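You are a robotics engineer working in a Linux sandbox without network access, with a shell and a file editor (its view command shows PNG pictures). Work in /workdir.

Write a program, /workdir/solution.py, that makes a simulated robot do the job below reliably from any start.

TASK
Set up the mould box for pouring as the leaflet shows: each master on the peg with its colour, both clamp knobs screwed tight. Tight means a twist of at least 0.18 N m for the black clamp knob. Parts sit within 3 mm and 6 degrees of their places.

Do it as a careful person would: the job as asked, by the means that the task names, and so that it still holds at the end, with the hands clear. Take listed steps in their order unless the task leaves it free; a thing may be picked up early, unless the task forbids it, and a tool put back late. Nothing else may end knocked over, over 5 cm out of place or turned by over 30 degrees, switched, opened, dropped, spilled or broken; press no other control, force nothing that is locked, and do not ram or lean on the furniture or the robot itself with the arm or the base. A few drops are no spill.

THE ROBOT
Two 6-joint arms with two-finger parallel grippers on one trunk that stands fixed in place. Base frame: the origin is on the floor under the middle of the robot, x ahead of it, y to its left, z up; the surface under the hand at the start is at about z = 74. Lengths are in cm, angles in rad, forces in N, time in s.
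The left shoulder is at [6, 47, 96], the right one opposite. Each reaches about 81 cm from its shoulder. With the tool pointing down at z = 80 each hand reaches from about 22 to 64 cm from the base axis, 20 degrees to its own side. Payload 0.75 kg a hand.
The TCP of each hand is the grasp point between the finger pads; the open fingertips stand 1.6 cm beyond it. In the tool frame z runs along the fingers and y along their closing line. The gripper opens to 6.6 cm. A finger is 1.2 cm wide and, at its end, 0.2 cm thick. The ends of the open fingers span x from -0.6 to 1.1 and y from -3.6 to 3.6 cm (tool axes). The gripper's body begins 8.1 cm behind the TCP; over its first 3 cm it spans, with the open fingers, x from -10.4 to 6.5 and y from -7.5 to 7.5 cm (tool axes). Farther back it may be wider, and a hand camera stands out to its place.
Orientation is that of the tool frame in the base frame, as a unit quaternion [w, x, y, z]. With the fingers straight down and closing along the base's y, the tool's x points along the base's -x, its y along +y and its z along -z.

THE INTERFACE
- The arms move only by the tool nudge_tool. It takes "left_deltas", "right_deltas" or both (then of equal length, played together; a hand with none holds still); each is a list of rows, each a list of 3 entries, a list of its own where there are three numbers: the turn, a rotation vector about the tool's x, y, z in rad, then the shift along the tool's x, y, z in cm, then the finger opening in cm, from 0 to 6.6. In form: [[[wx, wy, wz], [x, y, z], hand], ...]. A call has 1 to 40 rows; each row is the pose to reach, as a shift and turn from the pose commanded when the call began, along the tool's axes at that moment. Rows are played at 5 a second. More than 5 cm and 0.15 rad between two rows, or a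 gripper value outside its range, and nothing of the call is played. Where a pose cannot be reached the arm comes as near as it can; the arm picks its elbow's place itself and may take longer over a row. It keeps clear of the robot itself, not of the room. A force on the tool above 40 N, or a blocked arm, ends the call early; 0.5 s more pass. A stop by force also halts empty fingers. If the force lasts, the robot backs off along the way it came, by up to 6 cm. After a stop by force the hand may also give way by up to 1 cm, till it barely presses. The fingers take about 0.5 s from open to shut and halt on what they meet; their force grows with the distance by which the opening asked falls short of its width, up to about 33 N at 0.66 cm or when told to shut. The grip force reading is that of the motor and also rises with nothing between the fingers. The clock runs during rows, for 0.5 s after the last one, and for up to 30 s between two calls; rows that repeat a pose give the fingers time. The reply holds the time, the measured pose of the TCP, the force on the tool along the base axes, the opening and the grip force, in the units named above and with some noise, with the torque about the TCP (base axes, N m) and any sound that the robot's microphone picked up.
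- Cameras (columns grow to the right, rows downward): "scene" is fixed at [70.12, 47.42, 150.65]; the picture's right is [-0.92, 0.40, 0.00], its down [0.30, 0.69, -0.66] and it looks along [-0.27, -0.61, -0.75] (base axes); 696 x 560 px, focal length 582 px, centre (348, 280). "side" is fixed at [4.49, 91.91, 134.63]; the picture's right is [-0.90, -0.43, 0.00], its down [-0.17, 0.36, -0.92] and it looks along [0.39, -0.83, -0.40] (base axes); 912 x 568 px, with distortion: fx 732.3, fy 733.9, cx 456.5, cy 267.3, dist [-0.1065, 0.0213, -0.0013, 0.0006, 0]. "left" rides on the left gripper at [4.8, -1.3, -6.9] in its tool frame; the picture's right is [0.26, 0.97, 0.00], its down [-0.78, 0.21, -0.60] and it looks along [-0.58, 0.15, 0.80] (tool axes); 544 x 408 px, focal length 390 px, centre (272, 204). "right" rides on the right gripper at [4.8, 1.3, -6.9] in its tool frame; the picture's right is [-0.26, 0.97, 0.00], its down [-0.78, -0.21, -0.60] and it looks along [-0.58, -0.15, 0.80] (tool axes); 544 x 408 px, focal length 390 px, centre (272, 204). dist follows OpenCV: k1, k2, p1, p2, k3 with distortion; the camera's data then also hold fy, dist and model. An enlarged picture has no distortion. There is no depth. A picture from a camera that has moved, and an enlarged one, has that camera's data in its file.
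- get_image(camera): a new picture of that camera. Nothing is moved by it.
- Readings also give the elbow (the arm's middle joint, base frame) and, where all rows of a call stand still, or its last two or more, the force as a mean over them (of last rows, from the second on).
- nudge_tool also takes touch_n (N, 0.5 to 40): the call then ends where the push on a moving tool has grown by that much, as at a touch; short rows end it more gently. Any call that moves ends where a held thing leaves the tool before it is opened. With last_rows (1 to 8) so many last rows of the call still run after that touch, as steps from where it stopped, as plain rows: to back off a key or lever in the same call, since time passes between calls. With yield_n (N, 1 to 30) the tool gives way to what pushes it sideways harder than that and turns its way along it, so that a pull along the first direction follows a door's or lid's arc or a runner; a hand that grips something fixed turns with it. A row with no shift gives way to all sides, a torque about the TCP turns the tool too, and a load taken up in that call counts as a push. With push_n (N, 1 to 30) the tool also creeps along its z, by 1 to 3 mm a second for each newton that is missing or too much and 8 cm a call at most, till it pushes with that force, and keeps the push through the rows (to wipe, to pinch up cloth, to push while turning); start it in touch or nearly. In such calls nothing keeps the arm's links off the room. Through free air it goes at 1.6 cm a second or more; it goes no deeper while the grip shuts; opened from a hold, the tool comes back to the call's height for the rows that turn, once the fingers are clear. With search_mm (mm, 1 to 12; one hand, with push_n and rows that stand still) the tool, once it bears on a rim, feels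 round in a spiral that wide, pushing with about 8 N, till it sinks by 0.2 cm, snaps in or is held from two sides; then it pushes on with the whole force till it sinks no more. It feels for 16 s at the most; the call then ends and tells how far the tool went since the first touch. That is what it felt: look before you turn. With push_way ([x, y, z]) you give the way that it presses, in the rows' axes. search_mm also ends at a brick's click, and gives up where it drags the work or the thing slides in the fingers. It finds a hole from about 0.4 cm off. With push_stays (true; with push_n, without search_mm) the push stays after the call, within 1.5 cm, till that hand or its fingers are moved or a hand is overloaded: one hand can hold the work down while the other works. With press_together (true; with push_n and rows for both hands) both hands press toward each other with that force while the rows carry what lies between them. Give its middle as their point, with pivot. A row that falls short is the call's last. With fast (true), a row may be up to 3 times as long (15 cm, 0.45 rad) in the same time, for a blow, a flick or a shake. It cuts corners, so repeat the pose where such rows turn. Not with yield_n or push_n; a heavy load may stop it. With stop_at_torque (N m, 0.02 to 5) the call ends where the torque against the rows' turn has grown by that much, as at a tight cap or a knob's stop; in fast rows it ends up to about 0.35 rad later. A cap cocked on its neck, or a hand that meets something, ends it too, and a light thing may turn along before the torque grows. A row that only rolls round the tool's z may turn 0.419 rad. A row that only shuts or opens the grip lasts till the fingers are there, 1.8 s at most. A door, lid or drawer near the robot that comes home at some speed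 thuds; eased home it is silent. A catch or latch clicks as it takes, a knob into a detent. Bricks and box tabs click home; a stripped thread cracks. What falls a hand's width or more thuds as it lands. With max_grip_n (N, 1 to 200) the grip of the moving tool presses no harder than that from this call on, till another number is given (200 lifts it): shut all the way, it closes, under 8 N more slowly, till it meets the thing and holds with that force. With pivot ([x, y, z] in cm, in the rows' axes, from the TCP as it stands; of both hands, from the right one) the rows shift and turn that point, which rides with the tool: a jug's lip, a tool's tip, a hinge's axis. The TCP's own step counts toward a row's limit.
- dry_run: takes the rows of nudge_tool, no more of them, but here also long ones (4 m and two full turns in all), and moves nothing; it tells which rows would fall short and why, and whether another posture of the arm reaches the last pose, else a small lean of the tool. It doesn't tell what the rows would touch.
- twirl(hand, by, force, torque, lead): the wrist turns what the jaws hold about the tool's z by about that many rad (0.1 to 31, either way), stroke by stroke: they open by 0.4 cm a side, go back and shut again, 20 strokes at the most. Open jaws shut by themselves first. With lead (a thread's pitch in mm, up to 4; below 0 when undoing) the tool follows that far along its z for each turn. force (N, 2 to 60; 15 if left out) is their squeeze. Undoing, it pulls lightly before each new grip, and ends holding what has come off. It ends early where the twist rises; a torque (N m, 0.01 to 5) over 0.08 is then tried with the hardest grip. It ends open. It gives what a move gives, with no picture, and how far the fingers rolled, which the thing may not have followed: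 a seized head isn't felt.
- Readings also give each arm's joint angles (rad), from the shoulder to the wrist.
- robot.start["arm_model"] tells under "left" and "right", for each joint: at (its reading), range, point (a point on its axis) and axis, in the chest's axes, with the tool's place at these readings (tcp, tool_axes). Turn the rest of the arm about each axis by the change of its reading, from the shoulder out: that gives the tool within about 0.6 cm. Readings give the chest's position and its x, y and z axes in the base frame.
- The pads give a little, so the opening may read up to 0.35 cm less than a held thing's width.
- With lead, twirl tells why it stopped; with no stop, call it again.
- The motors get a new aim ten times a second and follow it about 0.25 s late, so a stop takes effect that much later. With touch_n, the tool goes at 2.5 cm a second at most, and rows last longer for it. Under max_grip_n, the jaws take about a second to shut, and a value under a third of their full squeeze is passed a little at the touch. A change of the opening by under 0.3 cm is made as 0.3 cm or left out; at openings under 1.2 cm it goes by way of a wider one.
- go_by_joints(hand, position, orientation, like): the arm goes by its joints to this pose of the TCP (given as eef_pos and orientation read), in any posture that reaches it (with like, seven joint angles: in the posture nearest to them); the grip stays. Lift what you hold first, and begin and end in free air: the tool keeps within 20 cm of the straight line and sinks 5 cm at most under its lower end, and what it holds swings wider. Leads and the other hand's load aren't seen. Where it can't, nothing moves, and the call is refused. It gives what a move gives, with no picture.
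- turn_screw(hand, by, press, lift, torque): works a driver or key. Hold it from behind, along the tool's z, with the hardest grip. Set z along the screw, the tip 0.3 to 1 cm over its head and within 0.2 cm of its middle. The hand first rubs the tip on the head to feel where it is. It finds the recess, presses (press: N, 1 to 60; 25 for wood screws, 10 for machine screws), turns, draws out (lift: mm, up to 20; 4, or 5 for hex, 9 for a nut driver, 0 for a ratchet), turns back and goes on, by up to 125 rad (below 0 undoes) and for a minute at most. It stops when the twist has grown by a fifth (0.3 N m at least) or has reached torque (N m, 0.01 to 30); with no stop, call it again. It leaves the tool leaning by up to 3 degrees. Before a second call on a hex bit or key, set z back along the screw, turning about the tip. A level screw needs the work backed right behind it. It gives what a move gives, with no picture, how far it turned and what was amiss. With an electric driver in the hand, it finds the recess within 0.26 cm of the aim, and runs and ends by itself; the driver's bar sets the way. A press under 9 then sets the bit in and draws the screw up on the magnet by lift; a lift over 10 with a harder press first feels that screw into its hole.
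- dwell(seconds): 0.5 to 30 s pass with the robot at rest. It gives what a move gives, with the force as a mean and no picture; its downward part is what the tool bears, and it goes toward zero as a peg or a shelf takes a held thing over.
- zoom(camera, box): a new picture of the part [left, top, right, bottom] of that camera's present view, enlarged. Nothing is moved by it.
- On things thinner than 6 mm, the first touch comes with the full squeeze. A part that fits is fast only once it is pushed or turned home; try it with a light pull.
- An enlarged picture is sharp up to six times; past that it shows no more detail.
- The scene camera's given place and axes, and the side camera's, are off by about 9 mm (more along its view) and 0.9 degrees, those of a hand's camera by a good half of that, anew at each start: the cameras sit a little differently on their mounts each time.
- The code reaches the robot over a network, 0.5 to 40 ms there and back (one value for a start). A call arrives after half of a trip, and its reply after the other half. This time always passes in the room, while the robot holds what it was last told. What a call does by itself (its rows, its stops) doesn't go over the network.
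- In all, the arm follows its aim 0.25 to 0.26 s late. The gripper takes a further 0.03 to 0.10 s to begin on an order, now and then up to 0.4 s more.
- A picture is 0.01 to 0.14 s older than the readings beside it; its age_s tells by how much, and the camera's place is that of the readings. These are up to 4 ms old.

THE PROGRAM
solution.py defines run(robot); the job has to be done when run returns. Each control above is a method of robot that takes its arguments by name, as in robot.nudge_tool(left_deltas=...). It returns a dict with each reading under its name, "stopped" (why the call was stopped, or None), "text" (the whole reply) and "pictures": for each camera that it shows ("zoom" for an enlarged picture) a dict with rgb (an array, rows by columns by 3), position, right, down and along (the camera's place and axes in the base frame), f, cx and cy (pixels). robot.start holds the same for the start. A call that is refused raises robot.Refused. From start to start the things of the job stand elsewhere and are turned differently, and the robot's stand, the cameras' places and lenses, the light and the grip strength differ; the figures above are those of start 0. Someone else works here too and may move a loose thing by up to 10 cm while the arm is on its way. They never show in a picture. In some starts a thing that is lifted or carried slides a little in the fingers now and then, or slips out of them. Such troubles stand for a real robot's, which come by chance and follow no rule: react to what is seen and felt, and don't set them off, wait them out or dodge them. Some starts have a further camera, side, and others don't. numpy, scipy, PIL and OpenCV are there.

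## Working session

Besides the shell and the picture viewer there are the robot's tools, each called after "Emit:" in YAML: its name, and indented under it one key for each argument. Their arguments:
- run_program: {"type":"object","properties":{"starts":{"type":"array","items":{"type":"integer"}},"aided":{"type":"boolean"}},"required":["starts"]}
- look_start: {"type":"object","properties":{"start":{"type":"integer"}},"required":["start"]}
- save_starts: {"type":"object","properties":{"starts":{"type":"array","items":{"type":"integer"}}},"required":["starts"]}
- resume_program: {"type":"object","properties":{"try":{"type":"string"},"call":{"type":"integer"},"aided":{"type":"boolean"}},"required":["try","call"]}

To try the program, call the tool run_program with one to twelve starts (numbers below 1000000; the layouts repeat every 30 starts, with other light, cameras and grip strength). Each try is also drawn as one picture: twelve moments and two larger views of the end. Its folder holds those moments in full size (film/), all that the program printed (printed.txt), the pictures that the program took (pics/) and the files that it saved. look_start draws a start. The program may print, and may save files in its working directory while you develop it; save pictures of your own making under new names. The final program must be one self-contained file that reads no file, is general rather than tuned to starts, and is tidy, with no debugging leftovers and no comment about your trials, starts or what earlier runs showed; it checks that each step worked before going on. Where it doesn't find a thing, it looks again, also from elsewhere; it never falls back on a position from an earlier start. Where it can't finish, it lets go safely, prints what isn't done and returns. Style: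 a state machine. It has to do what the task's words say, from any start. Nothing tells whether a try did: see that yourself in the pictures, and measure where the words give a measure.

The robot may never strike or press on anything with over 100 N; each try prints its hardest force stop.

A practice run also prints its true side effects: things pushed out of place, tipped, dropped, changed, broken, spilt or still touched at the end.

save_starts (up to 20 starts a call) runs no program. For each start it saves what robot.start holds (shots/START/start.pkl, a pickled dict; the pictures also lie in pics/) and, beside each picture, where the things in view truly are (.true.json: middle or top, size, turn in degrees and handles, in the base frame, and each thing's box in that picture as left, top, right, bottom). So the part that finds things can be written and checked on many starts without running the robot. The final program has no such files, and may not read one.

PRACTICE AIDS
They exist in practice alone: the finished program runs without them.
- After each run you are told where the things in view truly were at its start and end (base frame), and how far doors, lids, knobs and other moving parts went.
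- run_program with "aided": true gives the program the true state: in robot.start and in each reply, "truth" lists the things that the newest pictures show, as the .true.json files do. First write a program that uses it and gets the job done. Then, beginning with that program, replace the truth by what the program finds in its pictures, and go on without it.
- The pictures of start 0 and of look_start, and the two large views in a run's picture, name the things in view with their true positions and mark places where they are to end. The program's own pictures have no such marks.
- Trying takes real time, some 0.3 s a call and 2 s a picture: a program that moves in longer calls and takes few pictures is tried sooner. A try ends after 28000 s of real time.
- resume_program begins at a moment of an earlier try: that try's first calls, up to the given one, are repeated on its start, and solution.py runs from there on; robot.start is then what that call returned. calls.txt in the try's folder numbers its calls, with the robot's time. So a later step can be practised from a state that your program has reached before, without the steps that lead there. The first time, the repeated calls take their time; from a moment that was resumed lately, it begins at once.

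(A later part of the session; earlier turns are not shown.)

```bash
cd /workdir/dev; ls -la; cat mk.sh; wc -l p*.py d_debug.py; cat p0_head.py p1_solid.py
```

```text
total 556
drwxr-xr-x 2 agent agent   4096 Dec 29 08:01 .
drwxr-xr-x 8 agent agent   4096 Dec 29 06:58 ..
-rw-r--r-- 1 agent agent  82810 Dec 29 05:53 basefits.pkl
-rw-r--r-- 1 agent agent 128087 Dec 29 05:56 bf2.pkl
-rw-r--r-- 1 agent agent   2620 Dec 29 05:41 common.py
-rw-r--r-- 1 agent agent   4827 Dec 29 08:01 d_debug.py
-rw-r--r-- 1 agent agent   5306 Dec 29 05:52 dl.py
-rw-r--r-- 1 agent agent    754 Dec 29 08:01 dn.py
-rw-r--r-- 1 agent agent    380 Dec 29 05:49 f1.py
-rw-r--r-- 1 agent agent   1235 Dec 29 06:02 f10.py
-rw-r--r-- 1 agent agent    880 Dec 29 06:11 f11.py
-rw-r--r-- 1 agent agent   1228 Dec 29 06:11 f12.py
-rw-r--r-- 1 agent agent    483 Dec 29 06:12 f13.py
-rw-r--r-- 1 agent agent    281 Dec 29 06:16 f14.py
-rw-r--r-- 1 agent agent    996 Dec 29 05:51 f2.py
-rw-r--r-- 1 agent agent   1308 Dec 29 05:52 f3.py
-rw-r--r-- 1 agent agent    796 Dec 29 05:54 f4.py
-rw-r--r-- 1 agent agent   1047 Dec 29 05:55 f5.py
-rw-r--r-- 1 agent agent    843 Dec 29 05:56 f6.py
-rw-r--r-- 1 agent agent   1759 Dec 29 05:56 f7.py
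-rw-r--r-- 1 agent agent    928 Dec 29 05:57 f8.py
-rw-r--r-- 1 agent agent   1526 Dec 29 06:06 f9.py
-rw-r--r-- 1 agent agent    854 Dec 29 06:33 g1.py
-rw-r--r-- 1 agent agent    454 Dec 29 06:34 g2.py
-rw-r--r-- 1 agent agent   1886 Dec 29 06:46 g3.py
-rw-r--r-- 1 agent agent    481 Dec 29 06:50 g4.py
-rw-r--r-- 1 agent agent   1360 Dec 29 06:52 g5.py
-rw-r--r-- 1 agent agent    519 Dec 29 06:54 g6.py
-rw-r--r-- 1 agent agent    849 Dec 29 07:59 h1.py
-rw-r--r-- 1 agent agent    556 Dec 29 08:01 h2.py
-rw-r--r-- 1 agent agent   1049 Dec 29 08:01 h3.py
-rw-r--r-- 1 agent agent  41934 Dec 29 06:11 lf.pkl
-rw-r--r-- 1 agent agent   1122 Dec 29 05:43 meas0.py
-rwxr-xr-x 1 agent agent    358 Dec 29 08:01 mk.sh
-rw-r--r-- 1 agent agent    826 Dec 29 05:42 mont.py
-rw-r--r-- 1 agent agent   1757 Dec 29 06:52 p0_head.py
-rw-r--r-- 1 agent agent   3422 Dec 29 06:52 p1_solid.py
-rw-r--r-- 1 agent agent    875 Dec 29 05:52 p2_fingers.py
-rw-r--r-- 1 agent agent   4152 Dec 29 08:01 p2_shapes.py
-rw-r--r-- 1 agent agent  13359 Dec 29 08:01 p3_vision.py
-rw-r--r-- 1 agent agent  16147 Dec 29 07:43 p4_arm.py
-rw-r--r-- 1 agent agent   1549 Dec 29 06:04 p4_chain.py
-rw-r--r-- 1 agent agent   3469 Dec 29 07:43 p5_grasp.py
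-rw-r--r-- 1 agent agent   1481 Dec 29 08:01 p5b_find.py
-rw-r--r-- 1 agent agent  21778 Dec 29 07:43 p6_job.py
-rw-r--r-- 1 agent agent    922 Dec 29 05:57 plot.py
-rw-r--r-- 1 agent agent   1213 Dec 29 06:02 shapes2.pkl
-rw-r--r-- 1 agent agent   1651 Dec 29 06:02 shapes2.py
-rw-r--r-- 1 agent agent   1406 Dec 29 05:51 shapes_par.py
-rw-r--r-- 1 agent agent   1153 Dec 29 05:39 t1.py
-rw-r--r-- 1 agent agent   1027 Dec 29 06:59 t10.py
-rw-r--r-- 1 agent agent    850 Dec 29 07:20 t11.py
-rw-r--r-- 1 agent agent   1556 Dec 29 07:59 t12.py
-rw-r--r-- 1 agent agent    445 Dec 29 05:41 t2.py
-rw-r--r-- 1 agent agent   2359 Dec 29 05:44 t3.py
-rw-r--r-- 1 agent agent    385 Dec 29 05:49 t4.py
-rw-r--r-- 1 agent agent    989 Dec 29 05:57 t5.py
-rw-r--r-- 1 agent agent   1678 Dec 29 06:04 t6.py
-rw-r--r-- 1 agent agent   2962 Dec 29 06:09 t7.py
-rw-r--r-- 1 agent agent   4542 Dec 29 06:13 t8.py
-rw-r--r-- 1 agent agent   1558 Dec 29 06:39 t9.py
-rw-r--r-- 1 agent agent   4108 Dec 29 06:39 tc.py
#!/bin/bash
# mk.sh [RUN CALL [STATE]] ; EXTRA=file
cd /workdir/dev; cat p0_head.py p1_solid.py p2_shapes.py p3_vision.py p4_arm.py p5_grasp.py p5b_find.py p6_job.py d_debug.py $EXTRA > ../solution.py
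if [ -n "$1" ]; then echo "RESUME = '$(ls /workdir/runs/$1*/s$(printf %04d $2).pkl)', ${3:-None}" >> ../solution.py; fi
python3 -m py_compile ../solution.py
   86 p0_head.py
   81 p1_solid.py
   16 p2_fingers.py
   74 p2_shapes.py
  238 p3_vision.py
  338 p4_arm.py
   36 p4_chain.py
   70 p5_grasp.py
   30 p5b_find.py
  440 p6_job.py
   13 plot.py
   79 d_debug.py
 1501 total
"""Sets up the mould box: masters, long walls, short walls, clamp cross, knobs, pouring cup.

Lengths are in cm, angles in rad, forces in N. Poses are 4 x 4 matrices in the robot's base frame.
"""
import collections
import copy
import functools
import itertools

import cv2
import numpy as np
from scipy.optimize import least_squares
from scipy.spatial import ConvexHull
from scipy.spatial.transform import Rotation

DEG = np.pi / 180
UP = np.array([0.0, 0.0, 1.0])


# ---------------------------------------------------------------- poses

def turn(vector):
    return cv2.Rodrigues(np.asarray(vector, float))[0]


def rotvec(R):
    return Rotation.from_matrix(R).as_rotvec()


def pose(p=(0, 0, 0), R=None):
    T = np.eye(4)
    T[:3, 3] = p
    if R is not None:
        T[:3, :3] = R
    return T


def flat(x, y, z, yaw=0.0):
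    return pose((x, y, z), turn(yaw * UP))


def inverse(T):
    return pose(-T[:3, :3].T @ T[:3, 3], T[:3, :3].T)


def apply(T, X):
    return np.asarray(X, float) @ T[:3, :3].T + T[:3, 3]


def shifted(T, d):
    return pose(T[:3, 3] + d, T[:3, :3])


def offset(A, B):
    """Shift and turn, in base axes, that take pose B to pose A."""
    return np.r_[A[:3, 3] - B[:3, 3], rotvec(A[:3, :3] @ B[:3, :3].T)]


def moved(T, d):
    return pose(T[:3, 3] + d[:3], turn(d[3:]) @ T[:3, :3])


def yaw_of(T):
    return np.arctan2(T[1, 0], T[0, 0])


def level(T, z):
    return flat(T[0, 3], T[1, 3], z, yaw_of(T))


def tilt_of(T):
    return np.arccos(np.clip(T[2, 2], -1, 1))


def wrap(angle, period=2 * np.pi):
    return (angle + period / 2) % period - period / 2


def norm(v):
    return float(np.linalg.norm(v))


def unit(v):
    return np.asarray(v, float) / (np.linalg.norm(v, axis=-1, keepdims=True) + 1e-12)


# ---------------------------------------------------------------- shapes

# Each material is told from its surroundings by one of two mixes of log R, G, B that rise by about 1 on it.
# Where two materials meet, the one listed first gives the contrast.
CONTRAST = {
    'red': [(1.2, -1.2, 0.0)],
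    'blue': [(-1.6, 0.0, 1.6)],
    'green': [(-1.6, 3.2, -1.6)],
    'orange': [(1.1, -0.3, -0.8)],
    'yellow': [(0.0, 1.3, -1.3)],
    'black': [(-0.5, -0.5, -0.5)],
    'finger': [(-0.4, -0.4, -0.4)],
    'grey': [(-1.4, -0.6, 0.2), (-5.5, 0.0, 5.5)],
    'plate': [(-3.2, 0.0, 3.2)],
    'steel': [(0.0, 0.0, 0.0)],
}
MATERIALS = list(CONTRAST)
MIX = np.array([(mixes[0], mixes[-1]) for mixes in CONTRAST.values()], np.float32).transpose(0, 2, 1)
NOTHING = len(MATERIALS)


class Solid:
    """A convex piece of one material. Its outline counts with the given weight."""

    def __init__(self, material, points, weight=1.0):
        self.material = MATERIALS.index(material)
        self.weight = weight
        self.points = np.asarray(points, float)
        hull = ConvexHull(self.points)
        faces = hull.equations
        i, j = np.nonzero(np.arange(len(faces))[:, None] < hull.neighbors)
        k = hull.neighbors[i, j]
        sharp = (faces[i, :3] * faces[k, :3]).sum(1) < 1 - 1e-8
        i, j, k = i[sharp], j[sharp], k[sharp]
        self.ends = self.points[hull.simplices[i, (j + 1) % 3]], self.points[hull.simplices[i, (j + 2) % 3]]
        self.sides = faces[i], faces[k]
        self.planes = np.unique(faces.round(5), axis=0)
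        self.low, self.high = self.points.min(0), self.points.max(0)

    def moved(self, T, weight):
        return Solid(MATERIALS[self.material], apply(T, self.points), self.weight * weight)

    def height(self, points):
        """How far all these points lie outside one and the same face."""
        return (points @ self.planes[:, :3].T + self.planes[:, 3]).min(0).max()

    def distance(self, origin, rays):
        """How far along each ray the solid begins; infinite where the ray misses it."""
        height = self.planes[:, :3] @ origin + self.planes[:, 3]
        slope = rays @ self.planes[:, :3].T
        t = -height / np.where(np.abs(slope) < 1e-12, 1e-12, slope)
        enter = np.where(slope < 0, t, 0).max(1)
        leave = np.where(slope >= 0, t, np.inf).min(1)
        return np.where(enter < leave, enter, np.inf)


def clearance(bodies, others):
    """A lower bound of the distance between two lists of (solids, pose); below zero where they may overlap."""
    least = 3.0
    for solids, A in bodies:
        for obstacles, B in others:
            T = inverse(B) @ A
            for a in solids:
                points = apply(T, a.points)
                low, high = points.min(0), points.max(0)
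                for b in obstacles:
                    gap = max((low - b.high).max(), (b.low - high).max())
                    if gap < least:
                        least = min(least, max(gap, b.height(points), a.height(apply(inverse(T), b.points))))
    return least


def block(material, xs, ys, zs, weight=1.0):
    return Solid(material, [(x, y, z) for x in xs for y in ys for z in zs], weight)


def lathe(material, profile, x=0.0, y=0.0, weight=1.0, facets=32):
    angles = np.arange(facets) * 2 * np.pi / facets
    return Solid(material, [(x + r * np.cos(a), y + r * np.sin(a), z) for r, z in profile for a in angles], weight)
```

```bash
cd /workdir/dev; cat p2_shapes.py p3_vision.py
```

```text
def turned(material, profile, **options):
    """A body of revolution that need not be convex, as a stack of frustums."""
    return [lathe(material, pair, **options) for pair in zip(profile, profile[1:])]


@functools.lru_cache(maxsize=None)
def finger_solids(opening):
    """Both fingers in the tool frame."""
    blade = [(-0.065, 0, 1.6), (0.925, 0, 1.6), (-0.065, 0.177, 1.6), (0.925, 0.177, 1.6),
             (-2.3, 0.62, -4.5), (2.62, 0.62, -4.5), (-2.01, 2.5, -4.5), (2.1, 2.904, -4.5)]
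    root = [(x, y, z) for x, z in ((-1.8, -3.3), (2.1, -3.3), (-2.7, -6.5), (3.1, -4.6), (3.1, -6.5)) for y in (0.85, 2.9)]
    return [Solid('finger', [(x, side * (y + opening / 2), z) for x, y, z in points], weight)
            for side in (-1, 1) for points, weight in ((blade, 1.0), (root, 0.0))]


HAND_BODY = [block('finger', (-3.2, 6.0), (-7.5, 7.5), (-15, -8.1)), block('finger', (-10.6, -3.2), (-2.6, 2.6), (-15, -8.1)),
             block('finger', (3.8, 6.5), (-2.4, 2.4), (-9, -6.2))]


def nominal_mount(side):
    """The hand camera's pose in the tool frame, as built."""
    s = 1 if side == 'left' else -1
    axes = np.array([[0.2563 * s, -0.7757, -0.5767], [0.9666, 0.2057 * s, 0.1529 * s], [0, -0.5966, 0.8025]])
    return pose((4.8, -1.29 * s, -6.95), Rotation.from_matrix(axes).as_matrix())


# The base's frame: origin in the middle of the plate's top, x from the grey peg to the yellow one.
TABLE, TRAY, PLATE = 74.0, 74.4, 75.4
PEG_X, PEG_TOP, POST_TOP, WALL_TOP = 3.42, 0.92, 4.44, 5.2
ROD_X, ROD_TOP, CROSS_TOP = 8.45, 7.4, 6.0
LONG_SLOT, SHORT_SLOT = 3.83, 6.045


def base_solids():
    solids = [block('plate', (-10.32, 10.32), (-6.6, 6.6), (-0.02, 0), 0.3),
              lathe('red', [(1.44, 0), (1.44, 0.05)]), lathe('yellow', [(1.44, 0), (1.44, 0.05)], PEG_X),
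              lathe('grey', [(1.44, 0), (1.44, 0.05)], -PEG_X, weight=0)]
    post = [((4.975, 5.726), (2.762, 3.504)), ((4.975, 6.82), (4.156, 4.604)),
            ((6.364, 6.82), (2.762, 4.604)), ((5.567, 6.82), (3.35, 4.604))]
    for sx in (-1, 1):
        for sy in (-1, 1):
            solids += [block('black', np.multiply(xs, sx), np.multiply(ys, sy), (0, POST_TOP)) for xs, ys in post]
        solids += [lathe('steel', [(0.5, 0), (0.5, WALL_TOP)], sx * ROD_X, weight=0, facets=12),
                   lathe('steel', [(0.3, WALL_TOP), (0.3, ROD_TOP)], sx * ROD_X, weight=0, facets=12)]
    return solids + [lathe('steel', [(0.4, 0), (0.4, PEG_TOP)], x, weight=0, facets=12) for x in (-PEG_X, 0, PEG_X)]


def knob_solids():
    lobe = [(-0.4, 1.316), (-0.22, 1.414), (-0.08, 1.482), (0.08, 1.482), (0.22, 1.414), (0.4, 1.316)]
    solids = [lathe('black', [(1.22, 0), (1.22, 0.65)]), lathe('black', [(1.28, 0.65), (1.28, 1.55)])]
    for k in range(3):
        ring = [(r * np.cos(a + n * np.pi / 3), r * np.sin(a + n * np.pi / 3)) for n in (k, k + 3) for a, r in lobe]
        solids.append(Solid('black', [(x, y, z) for x, y in ring for z in (0.65, 1.55)]))
    return solids


# A part's frame: origin in the middle of its underside, z up, x along its length.
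SHAPES = {
    'base': base_solids(),
    'grey master': turned('grey', [(1.16, 0), (1.186, 0.7), (1.113, 1.4), (0.894, 2.0), (0.623, 2.5), (0.443, 2.775),
                                   (0.596, 2.975), (0.596, 3.5)]),
    'red master': [lathe('red', [(1.145, 0), (1.137, 0.9), (1.079, 1.5), (0.928, 2.1), (0.75, 2.6), (0.537, 3.0),
                                 (0.348, 3.3), (0.08, 3.58)])],
    'yellow master': [lathe('yellow', [(0.91, 0), (0.91, 0.55)]),
                      lathe('yellow', [(0.91, 0.5), (1.121, 0.751), (1.121, 2.59), (0.988, 3.0), (0.72, 3.3), (0.3, 3.5)])],
    'long wall': [block('blue', (-5.45, 5.45), (-0.25, 0.25), (0, WALL_TOP))],
    'short wall': [block('blue', (-3.24, 3.24), (-0.25, 0.25), (0, WALL_TOP))],
    'cross': [block('green', (-9.72, 9.72), (-1.4, 1.4), (0, 0.78)), block('green', (-1.09, 1.09), (-4.41, 4.41), (0, 0.78))],
    'knob': knob_solids(),
    'cup': [lathe('orange', [(0.75, 0), (0.75, 1.17)]), lathe('orange', [(1.34, 1.17), (1.34, 1.49)]),
            lathe('orange', [(1.34, 1.49), (2.097, 2.645), (2.097, 3.6)])],
}


# ---------------------------------------------------------------- pictures

WIDE = (20, 10, 5, 3, 3)


class View:
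    """A picture with its camera's pose, and the bodies that ride in front of that camera."""

    def __init__(self, picture, T=None, fixed=()):
        self.rgb = np.asarray(picture['rgb'], np.float32)
        self.size = np.array(self.rgb.shape[1::-1])
        self.f = float(picture['f'])
        self.centre = np.array([picture['cx'], picture['cy']]) - 0.5
        if picture.get('dist') is not None:
            K = np.array([[self.f, 0, self.centre[0]], [0, picture['fy'], self.centre[1]], [0, 0, 1]])
            square = K.copy()
            square[1, 1] = self.f
            self.rgb = cv2.undistort(self.rgb, K, np.asarray(picture['dist'], float), None, square)
        axes = np.array([picture['right'], picture['down'], picture['along']], float).T
        self.given = pose(picture['position'], Rotation.from_matrix(axes).as_matrix())
        self.T = self.given if T is None else T
        self.fixed = list(fixed)

    def project(self, X):
        """Pixels and depths of points."""
        P = (np.atleast_2d(X) - self.T[:3, 3]) @ self.T[:3, :3]
        return self.centre + self.f * P[:, :2] / np.maximum(P[:, 2:], 1e-3), P[:, 2]

    def rays(self, pixels):
        d = (np.atleast_2d(pixels) - self.centre) / self.f
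        return np.c_[d, np.ones(len(d))] @ self.T[:3, :3].T

    def on_level(self, pixels, z):
        rays = self.rays(pixels)
        return self.T[:3, 3] + rays * ((z - self.T[2, 3]) / rays[:, 2:])

    def holds(self, pixels, margin=0):
        return ((pixels >= margin) & (pixels <= self.size - 1 - margin)).all(-1)

    def cast(self, pixels, bodies):
        """Depth and material of the nearest solid at these pixels."""
        rays = self.rays(pixels)
        depth = np.full(len(rays), np.inf)
        material = np.full(len(rays), NOTHING)
        for solids, T in bodies:
            origin, local = apply(inverse(T), self.T[:3, 3]), rays @ T[:3, :3]
            for solid in solids:
                corners, z = self.project(apply(T, solid.points))
                near = np.nonzero(((pixels >= corners.min(0)) & (pixels <= corners.max(0))).all(1) | (z.min() < 0.1))[0]
                if len(near):
                    t = solid.distance(origin, local[near])
                    first = t < depth[near]
                    depth[near[first]], material[near[first]] = t[first], solid.material
        return depth, material

    def hidden(self):
        """Mask of the pixels that the hands cover."""
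        coarse = np.mgrid[0:self.size[1]:4, 0:self.size[0]:4][::-1].transpose(1, 2, 0)
        covered = self.cast(coarse.reshape(-1, 2) + 1.5, self.fixed)[1].reshape(coarse.shape[:2]) != NOTHING
        return cv2.resize(cv2.dilate(covered.astype(np.uint8), np.ones((3, 3))), tuple(self.size)) > 0

    def logs(self):
        """The smoothed picture in log R, G, B, undefined behind the hands."""
        return np.where(self.hidden[..., None], np.float32('nan'), np.log(cv2.GaussianBlur(self.rgb, (0, 0), 1.2) + 12))

    def coloured(self, material):
        """Mask of the pixels that have a material's colour."""
        red, yellow = self.logs[..., 0] - self.logs[..., 1], self.logs[..., 1] - self.logs[..., 2]
        if material in ('grey', 'black'):
            light = np.nan_to_num(self.logs.mean(2))
            dark = cv2.morphologyEx(light, cv2.MORPH_CLOSE, np.ones((int(self.f / 6),) * 2)) - light
            return (np.abs(red) < 0.16) & (np.abs(yellow) < 0.2) & (dark > 0.25)
        return {'red': (red > 0.5) & (yellow < 0.42), 'orange': (red > 0.4) & (yellow > 0.42),
                'yellow': (red < 0.35) & (yellow > 0.5), 'green': (red < -0.2) & (yellow > 0.08),
                'blue': (red < -0.12) & (yellow < -0.12)}[material]

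    def sample(self, pixels):
        pixels = pixels.astype(np.float32)
        return cv2.remap(self.rgb, pixels[..., 0], pixels[..., 1], cv2.INTER_LINEAR, borderMode=cv2.BORDER_REPLICATE)


class Outline:
    """Points on the visible outline of a body in one view, each with the contrast expected across it."""

    def __init__(self, view, solids, T, others=(), spacing=4.0, margin=4):
        self.view = view
        eye = apply(inverse(T), view.T[:3, 3])
        rows = [np.zeros((0, 11))]
        for solid in solids:
            if solid.weight > 0:
                rows.append(self.rim(solid, T, eye, spacing))
        rows = np.vstack(rows)
        X = apply(T, rows[:, :3])
        pixel, depth = view.project(X)
        along = unit(view.project(X + 0.01 * rows[:, 3:6] @ T[:3, :3].T)[0] - pixel)
        normal = along[:, ::-1] * [1, -1]
        outward = view.project(X + 0.01 * rows[:, 6:9] @ T[:3, :3].T)[0] - pixel
        normal *= np.sign((normal * outward).sum(1))[:, None]
        keep = view.holds(pixel, margin) & (depth > 1)
        rows, pixel, normal, depth = rows[keep], pixel[keep], normal[keep], depth[keep]
        scene = [(solids, T), *others, *view.fixed]
        probes = np.vstack([pixel - 0.3 * normal, pixel - 2.5 * normal, pixel + 0.7 * normal, pixel + 3 * normal])
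        far, seen = (a.reshape(4, -1) for a in view.cast(probes, scene))
        own = rows[:, 9].astype(int)
        keep = (seen[0] == own) & (seen[1] == own) & (seen[2] != own) & (seen[3] == seen[2]) & (far[2] > depth - 0.25)
        keep &= seen[2] != MATERIALS.index('finger')
        keep &= (seen[2] != MATERIALS.index('steel')) | (own < MATERIALS.index('black'))
        self.points, self.weight = rows[keep, :3], rows[keep, 10]
        self.pixel, self.normal = pixel[keep], normal[keep]
        own, beyond = own[keep], seen[2][keep]
        self.mix = np.where((own < beyond)[:, None, None], MIX[own], -MIX[np.minimum(beyond, NOTHING - 1)])

    def rim(self, solid, T, eye, spacing):
        """Evenly spread points of a solid's silhouette: place, tangent, outward way, material, weight."""
        first, second = solid.sides
        edge = (first[:, :3] @ eye + first[:, 3] > 0) != (second[:, :3] @ eye + second[:, 3] > 0)
        a, b = solid.ends[0][edge], solid.ends[1][edge]
        ends = [self.view.project(apply(T, e))[0] for e in (a, b)]
        length = np.minimum(np.linalg.norm(ends[0] - ends[1], axis=1), 1500) + 1e-6
        total = np.cumsum(length)
        at = np.arange(spacing / 2, length.sum(), spacing)
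        i = np.searchsorted(total, at)
        share = ((total[i] - at) / length[i])[:, None]
        outward = unit(first[edge, :3] + second[edge, :3])
        return np.c_[a[i] * share + b[i] * (1 - share), unit(b - a)[i], outward[i],
                     np.full(len(i), solid.material), np.full(len(i), solid.weight)]

    def search(self, reach):
        """Finds, across the outline, the edges in the picture that have the expected contrast."""
        steps = np.arange(-reach - 4, reach + 5)
        line = self.pixel[:, None] + steps[None, :, None] * self.normal[:, None]
        side = (self.normal[:, ::-1] * [1, -1])[:, None]
        colour = sum(self.view.sample(line + k * side) for k in (-1, 0, 1)) / 3
        smooth = (colour[:, :-2] + 2 * colour[:, 1:-1] + colour[:, 2:]) / 4
        slope = np.linalg.norm(smooth[:, 2:] - smooth[:, :-2], axis=2)
        slope /= 2 + 0.12 * np.minimum(smooth[:, 1:-1].mean(2), 100)
        tone = np.log(colour + 12) @ self.mix
        drop = (tone[:, 1:-7] + tone[:, 2:-6] - tone[:, 6:-2] - tone[:, 7:-1]).max(2) / 2
        before, here, after = slope[:, 1:-3], slope[:, 2:-2], slope[:, 3:-1]
        peak = (here > before) & (here >= after) & self.view.holds(line[:, 4:-4], 2)
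        self.strength = np.clip((drop - 0.15) / 0.6, 0, 1) * np.minimum(here, 1) * peak
        self.edges = steps[4:-4] + 0.5 * (before - after) / np.minimum(before - 2 * here + after, -1e-6) * peak

    def match(self, T, scale):
        """For the body at T: the gap to the likeliest edge, how much it counts, and its slope by the pose."""
        X = apply(T, self.points)
        pixel, depth = self.view.project(X)
        gaps = self.edges - ((pixel - self.pixel) * self.normal).sum(1)[:, None]
        merit = self.strength / (1 + (gaps / scale) ** 2) ** 2
        best = np.arange(len(X)), merit.argmax(1)
        aside = (self.normal * (pixel - self.view.centre)).sum(1)
        slope = (np.c_[self.view.f * self.normal, -aside] / depth[:, None]) @ self.view.T[:3, :3].T
        return gaps[best], merit[best], np.c_[slope, np.cross(X - T[:3, 3], slope)]


class Fit:
    """Pose of a body that best explains its outline in some views, given a guess and that guess's spread."""

    def __init__(self, views, solids, guess, spread, others=(), reaches=(14, 6, 3), start=None):
        prior = np.diag(1 / np.square(spread)) if np.ndim(spread) == 1 else np.linalg.inv(spread)
        self.T = guess if start is None else start
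        self.information, self.support, self.count = prior, 0.0, 0
        for reach in reaches:
            self.outlines = [o for o in (Outline(v, solids, self.T, others) for v in views) if len(o.points)]
            if not self.outlines:
                return
            for outline in self.outlines:
                outline.search(reach)
            weight = np.concatenate([o.weight for o in self.outlines])
            for scale in np.geomspace(reach * 0.8, max(reach / 4, 1.2), 7):
                gap, merit, slope = (np.concatenate(a) for a in zip(*(o.match(self.T, scale) for o in self.outlines)))
                weighted = slope.T * merit * weight / scale ** 2
                self.information = weighted @ slope + prior
                step = np.linalg.solve(self.information, weighted @ gap - prior @ offset(self.T, guess))
                self.T = moved(self.T, step)
        self.count = len(gap)
        self.support = float(((np.abs(gap) < 1.5) * (merit > 0.08) * weight).sum() / weight.sum())


def sweep(view, solids, guess, radius, yaws=(0.0,), count=3, least=-1.0):
    """The best few poses on a level grid round the guess, by the contrast along the outline."""
    bare = copy.copy(view)
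    bare.fixed = []
    pixel_size = max(view.project(guess[:3, 3])[1][0], 5) / view.f
    step = max(4 * pixel_size, radius / 25)
    gap = step / pixel_size
    axis = np.arange(-int(radius / step) - 1, int(radius / step) + 2) * step
    grid = np.array([(x, y, 0) for x in axis for y in axis if np.hypot(x, y) <= radius + step])
    found = []
    for yaw in yaws:
        T = moved(guess, np.array([0, 0, 0, 0, 0, yaw]))
        outline = Outline(bare, solids, T, margin=-2000)
        pick = np.arange(0, len(outline.points), len(outline.points) // 150 + 1)
        if len(pick) < 8:
            continue
        X = apply(T, outline.points[pick])[None] + grid[:, None]
        pixels = view.project(X.reshape(-1, 3))[0].reshape(len(grid), -1, 2)
        inner, outer = (cv2.remap(view.logs, (pixels + k * outline.normal[pick]).astype(np.float32), None, cv2.INTER_NEAREST,
                                  borderValue=(np.nan,) * 3) for k in (-gap, gap))
        drop = np.clip(np.einsum('gpc,pcm->gpm', inner - outer, outline.mix[pick]).max(2) / 0.7, -0.5, 1)
        score = np.nan_to_num(drop, nan=0.15) @ outline.weight[pick] / outline.weight[pick].sum()
        found += [(score[i], yaw, grid[i], shifted(T, grid[i])) for i in np.argsort(-score)[:60]]
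    best = []
    for entry in sorted(found, key=lambda e: -e[0]):
        if len(best) < count and entry[0] > least and all(norm(entry[2] - b[2]) > 3 * step or abs(entry[1] - b[1]) > 0.3 for b in best):
            best.append(entry)
    return [entry[3] for entry in best]


def seeds(view, material, spacing, known):
    """Points over the table where the picture shows a material's colour that the known bodies don't explain."""
    room = cv2.distanceTransform(view.coloured(material).astype(np.uint8), cv2.DIST_L2, 3)
    same = [MATERIALS.index(m) for m in (('grey', 'black', 'steel', 'finger') if material in ('grey', 'black') else (material,))]
    while room.max() > 1.9:
        pixel = np.array(np.unravel_index(room.argmax(), room.shape)[::-1], float)
        point = view.on_level(pixel, TABLE + 1.8)[0]
        distance = view.project(point)[1][0]
        scale = view.f / np.clip(distance, 10, 80)
        thick = room.max() > scale * (0.15 if spacing > 3 else 0.35)
        fresh = view.cast(pixel[None], known)[1][0] not in same
        cv2.circle(room, (int(pixel[0]), int(pixel[1])), int(scale * (spacing if fresh else 1)), 0, -1)
        if thick and fresh and 5 < distance < 70 and 14 < point[0] < 71 and abs(point[1]) < 70:
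            yield point


def filling(view, solids, T, others):
    """Which share of a body is in plain view, and which share of that has the body's colour."""
    corners = view.project(apply(T, np.vstack([s.points for s in solids])))[0]
    pixels = np.stack(np.meshgrid(*np.linspace(corners.min(0), corners.max(0), 24).T), -1).reshape(-1, 2)
    depth = view.cast(pixels, [(solids, T)])[0]
    plain = np.isfinite(depth) & view.holds(pixels) & (view.cast(pixels, [*others, *view.fixed])[0] > depth)
    x, y = pixels[plain].round().astype(int).T
    coloured = view.coloured(MATERIALS[solids[0].material])[y, x]
    return plain.sum() / np.isfinite(depth).sum(), coloured.sum() / max(len(x), 1)
```

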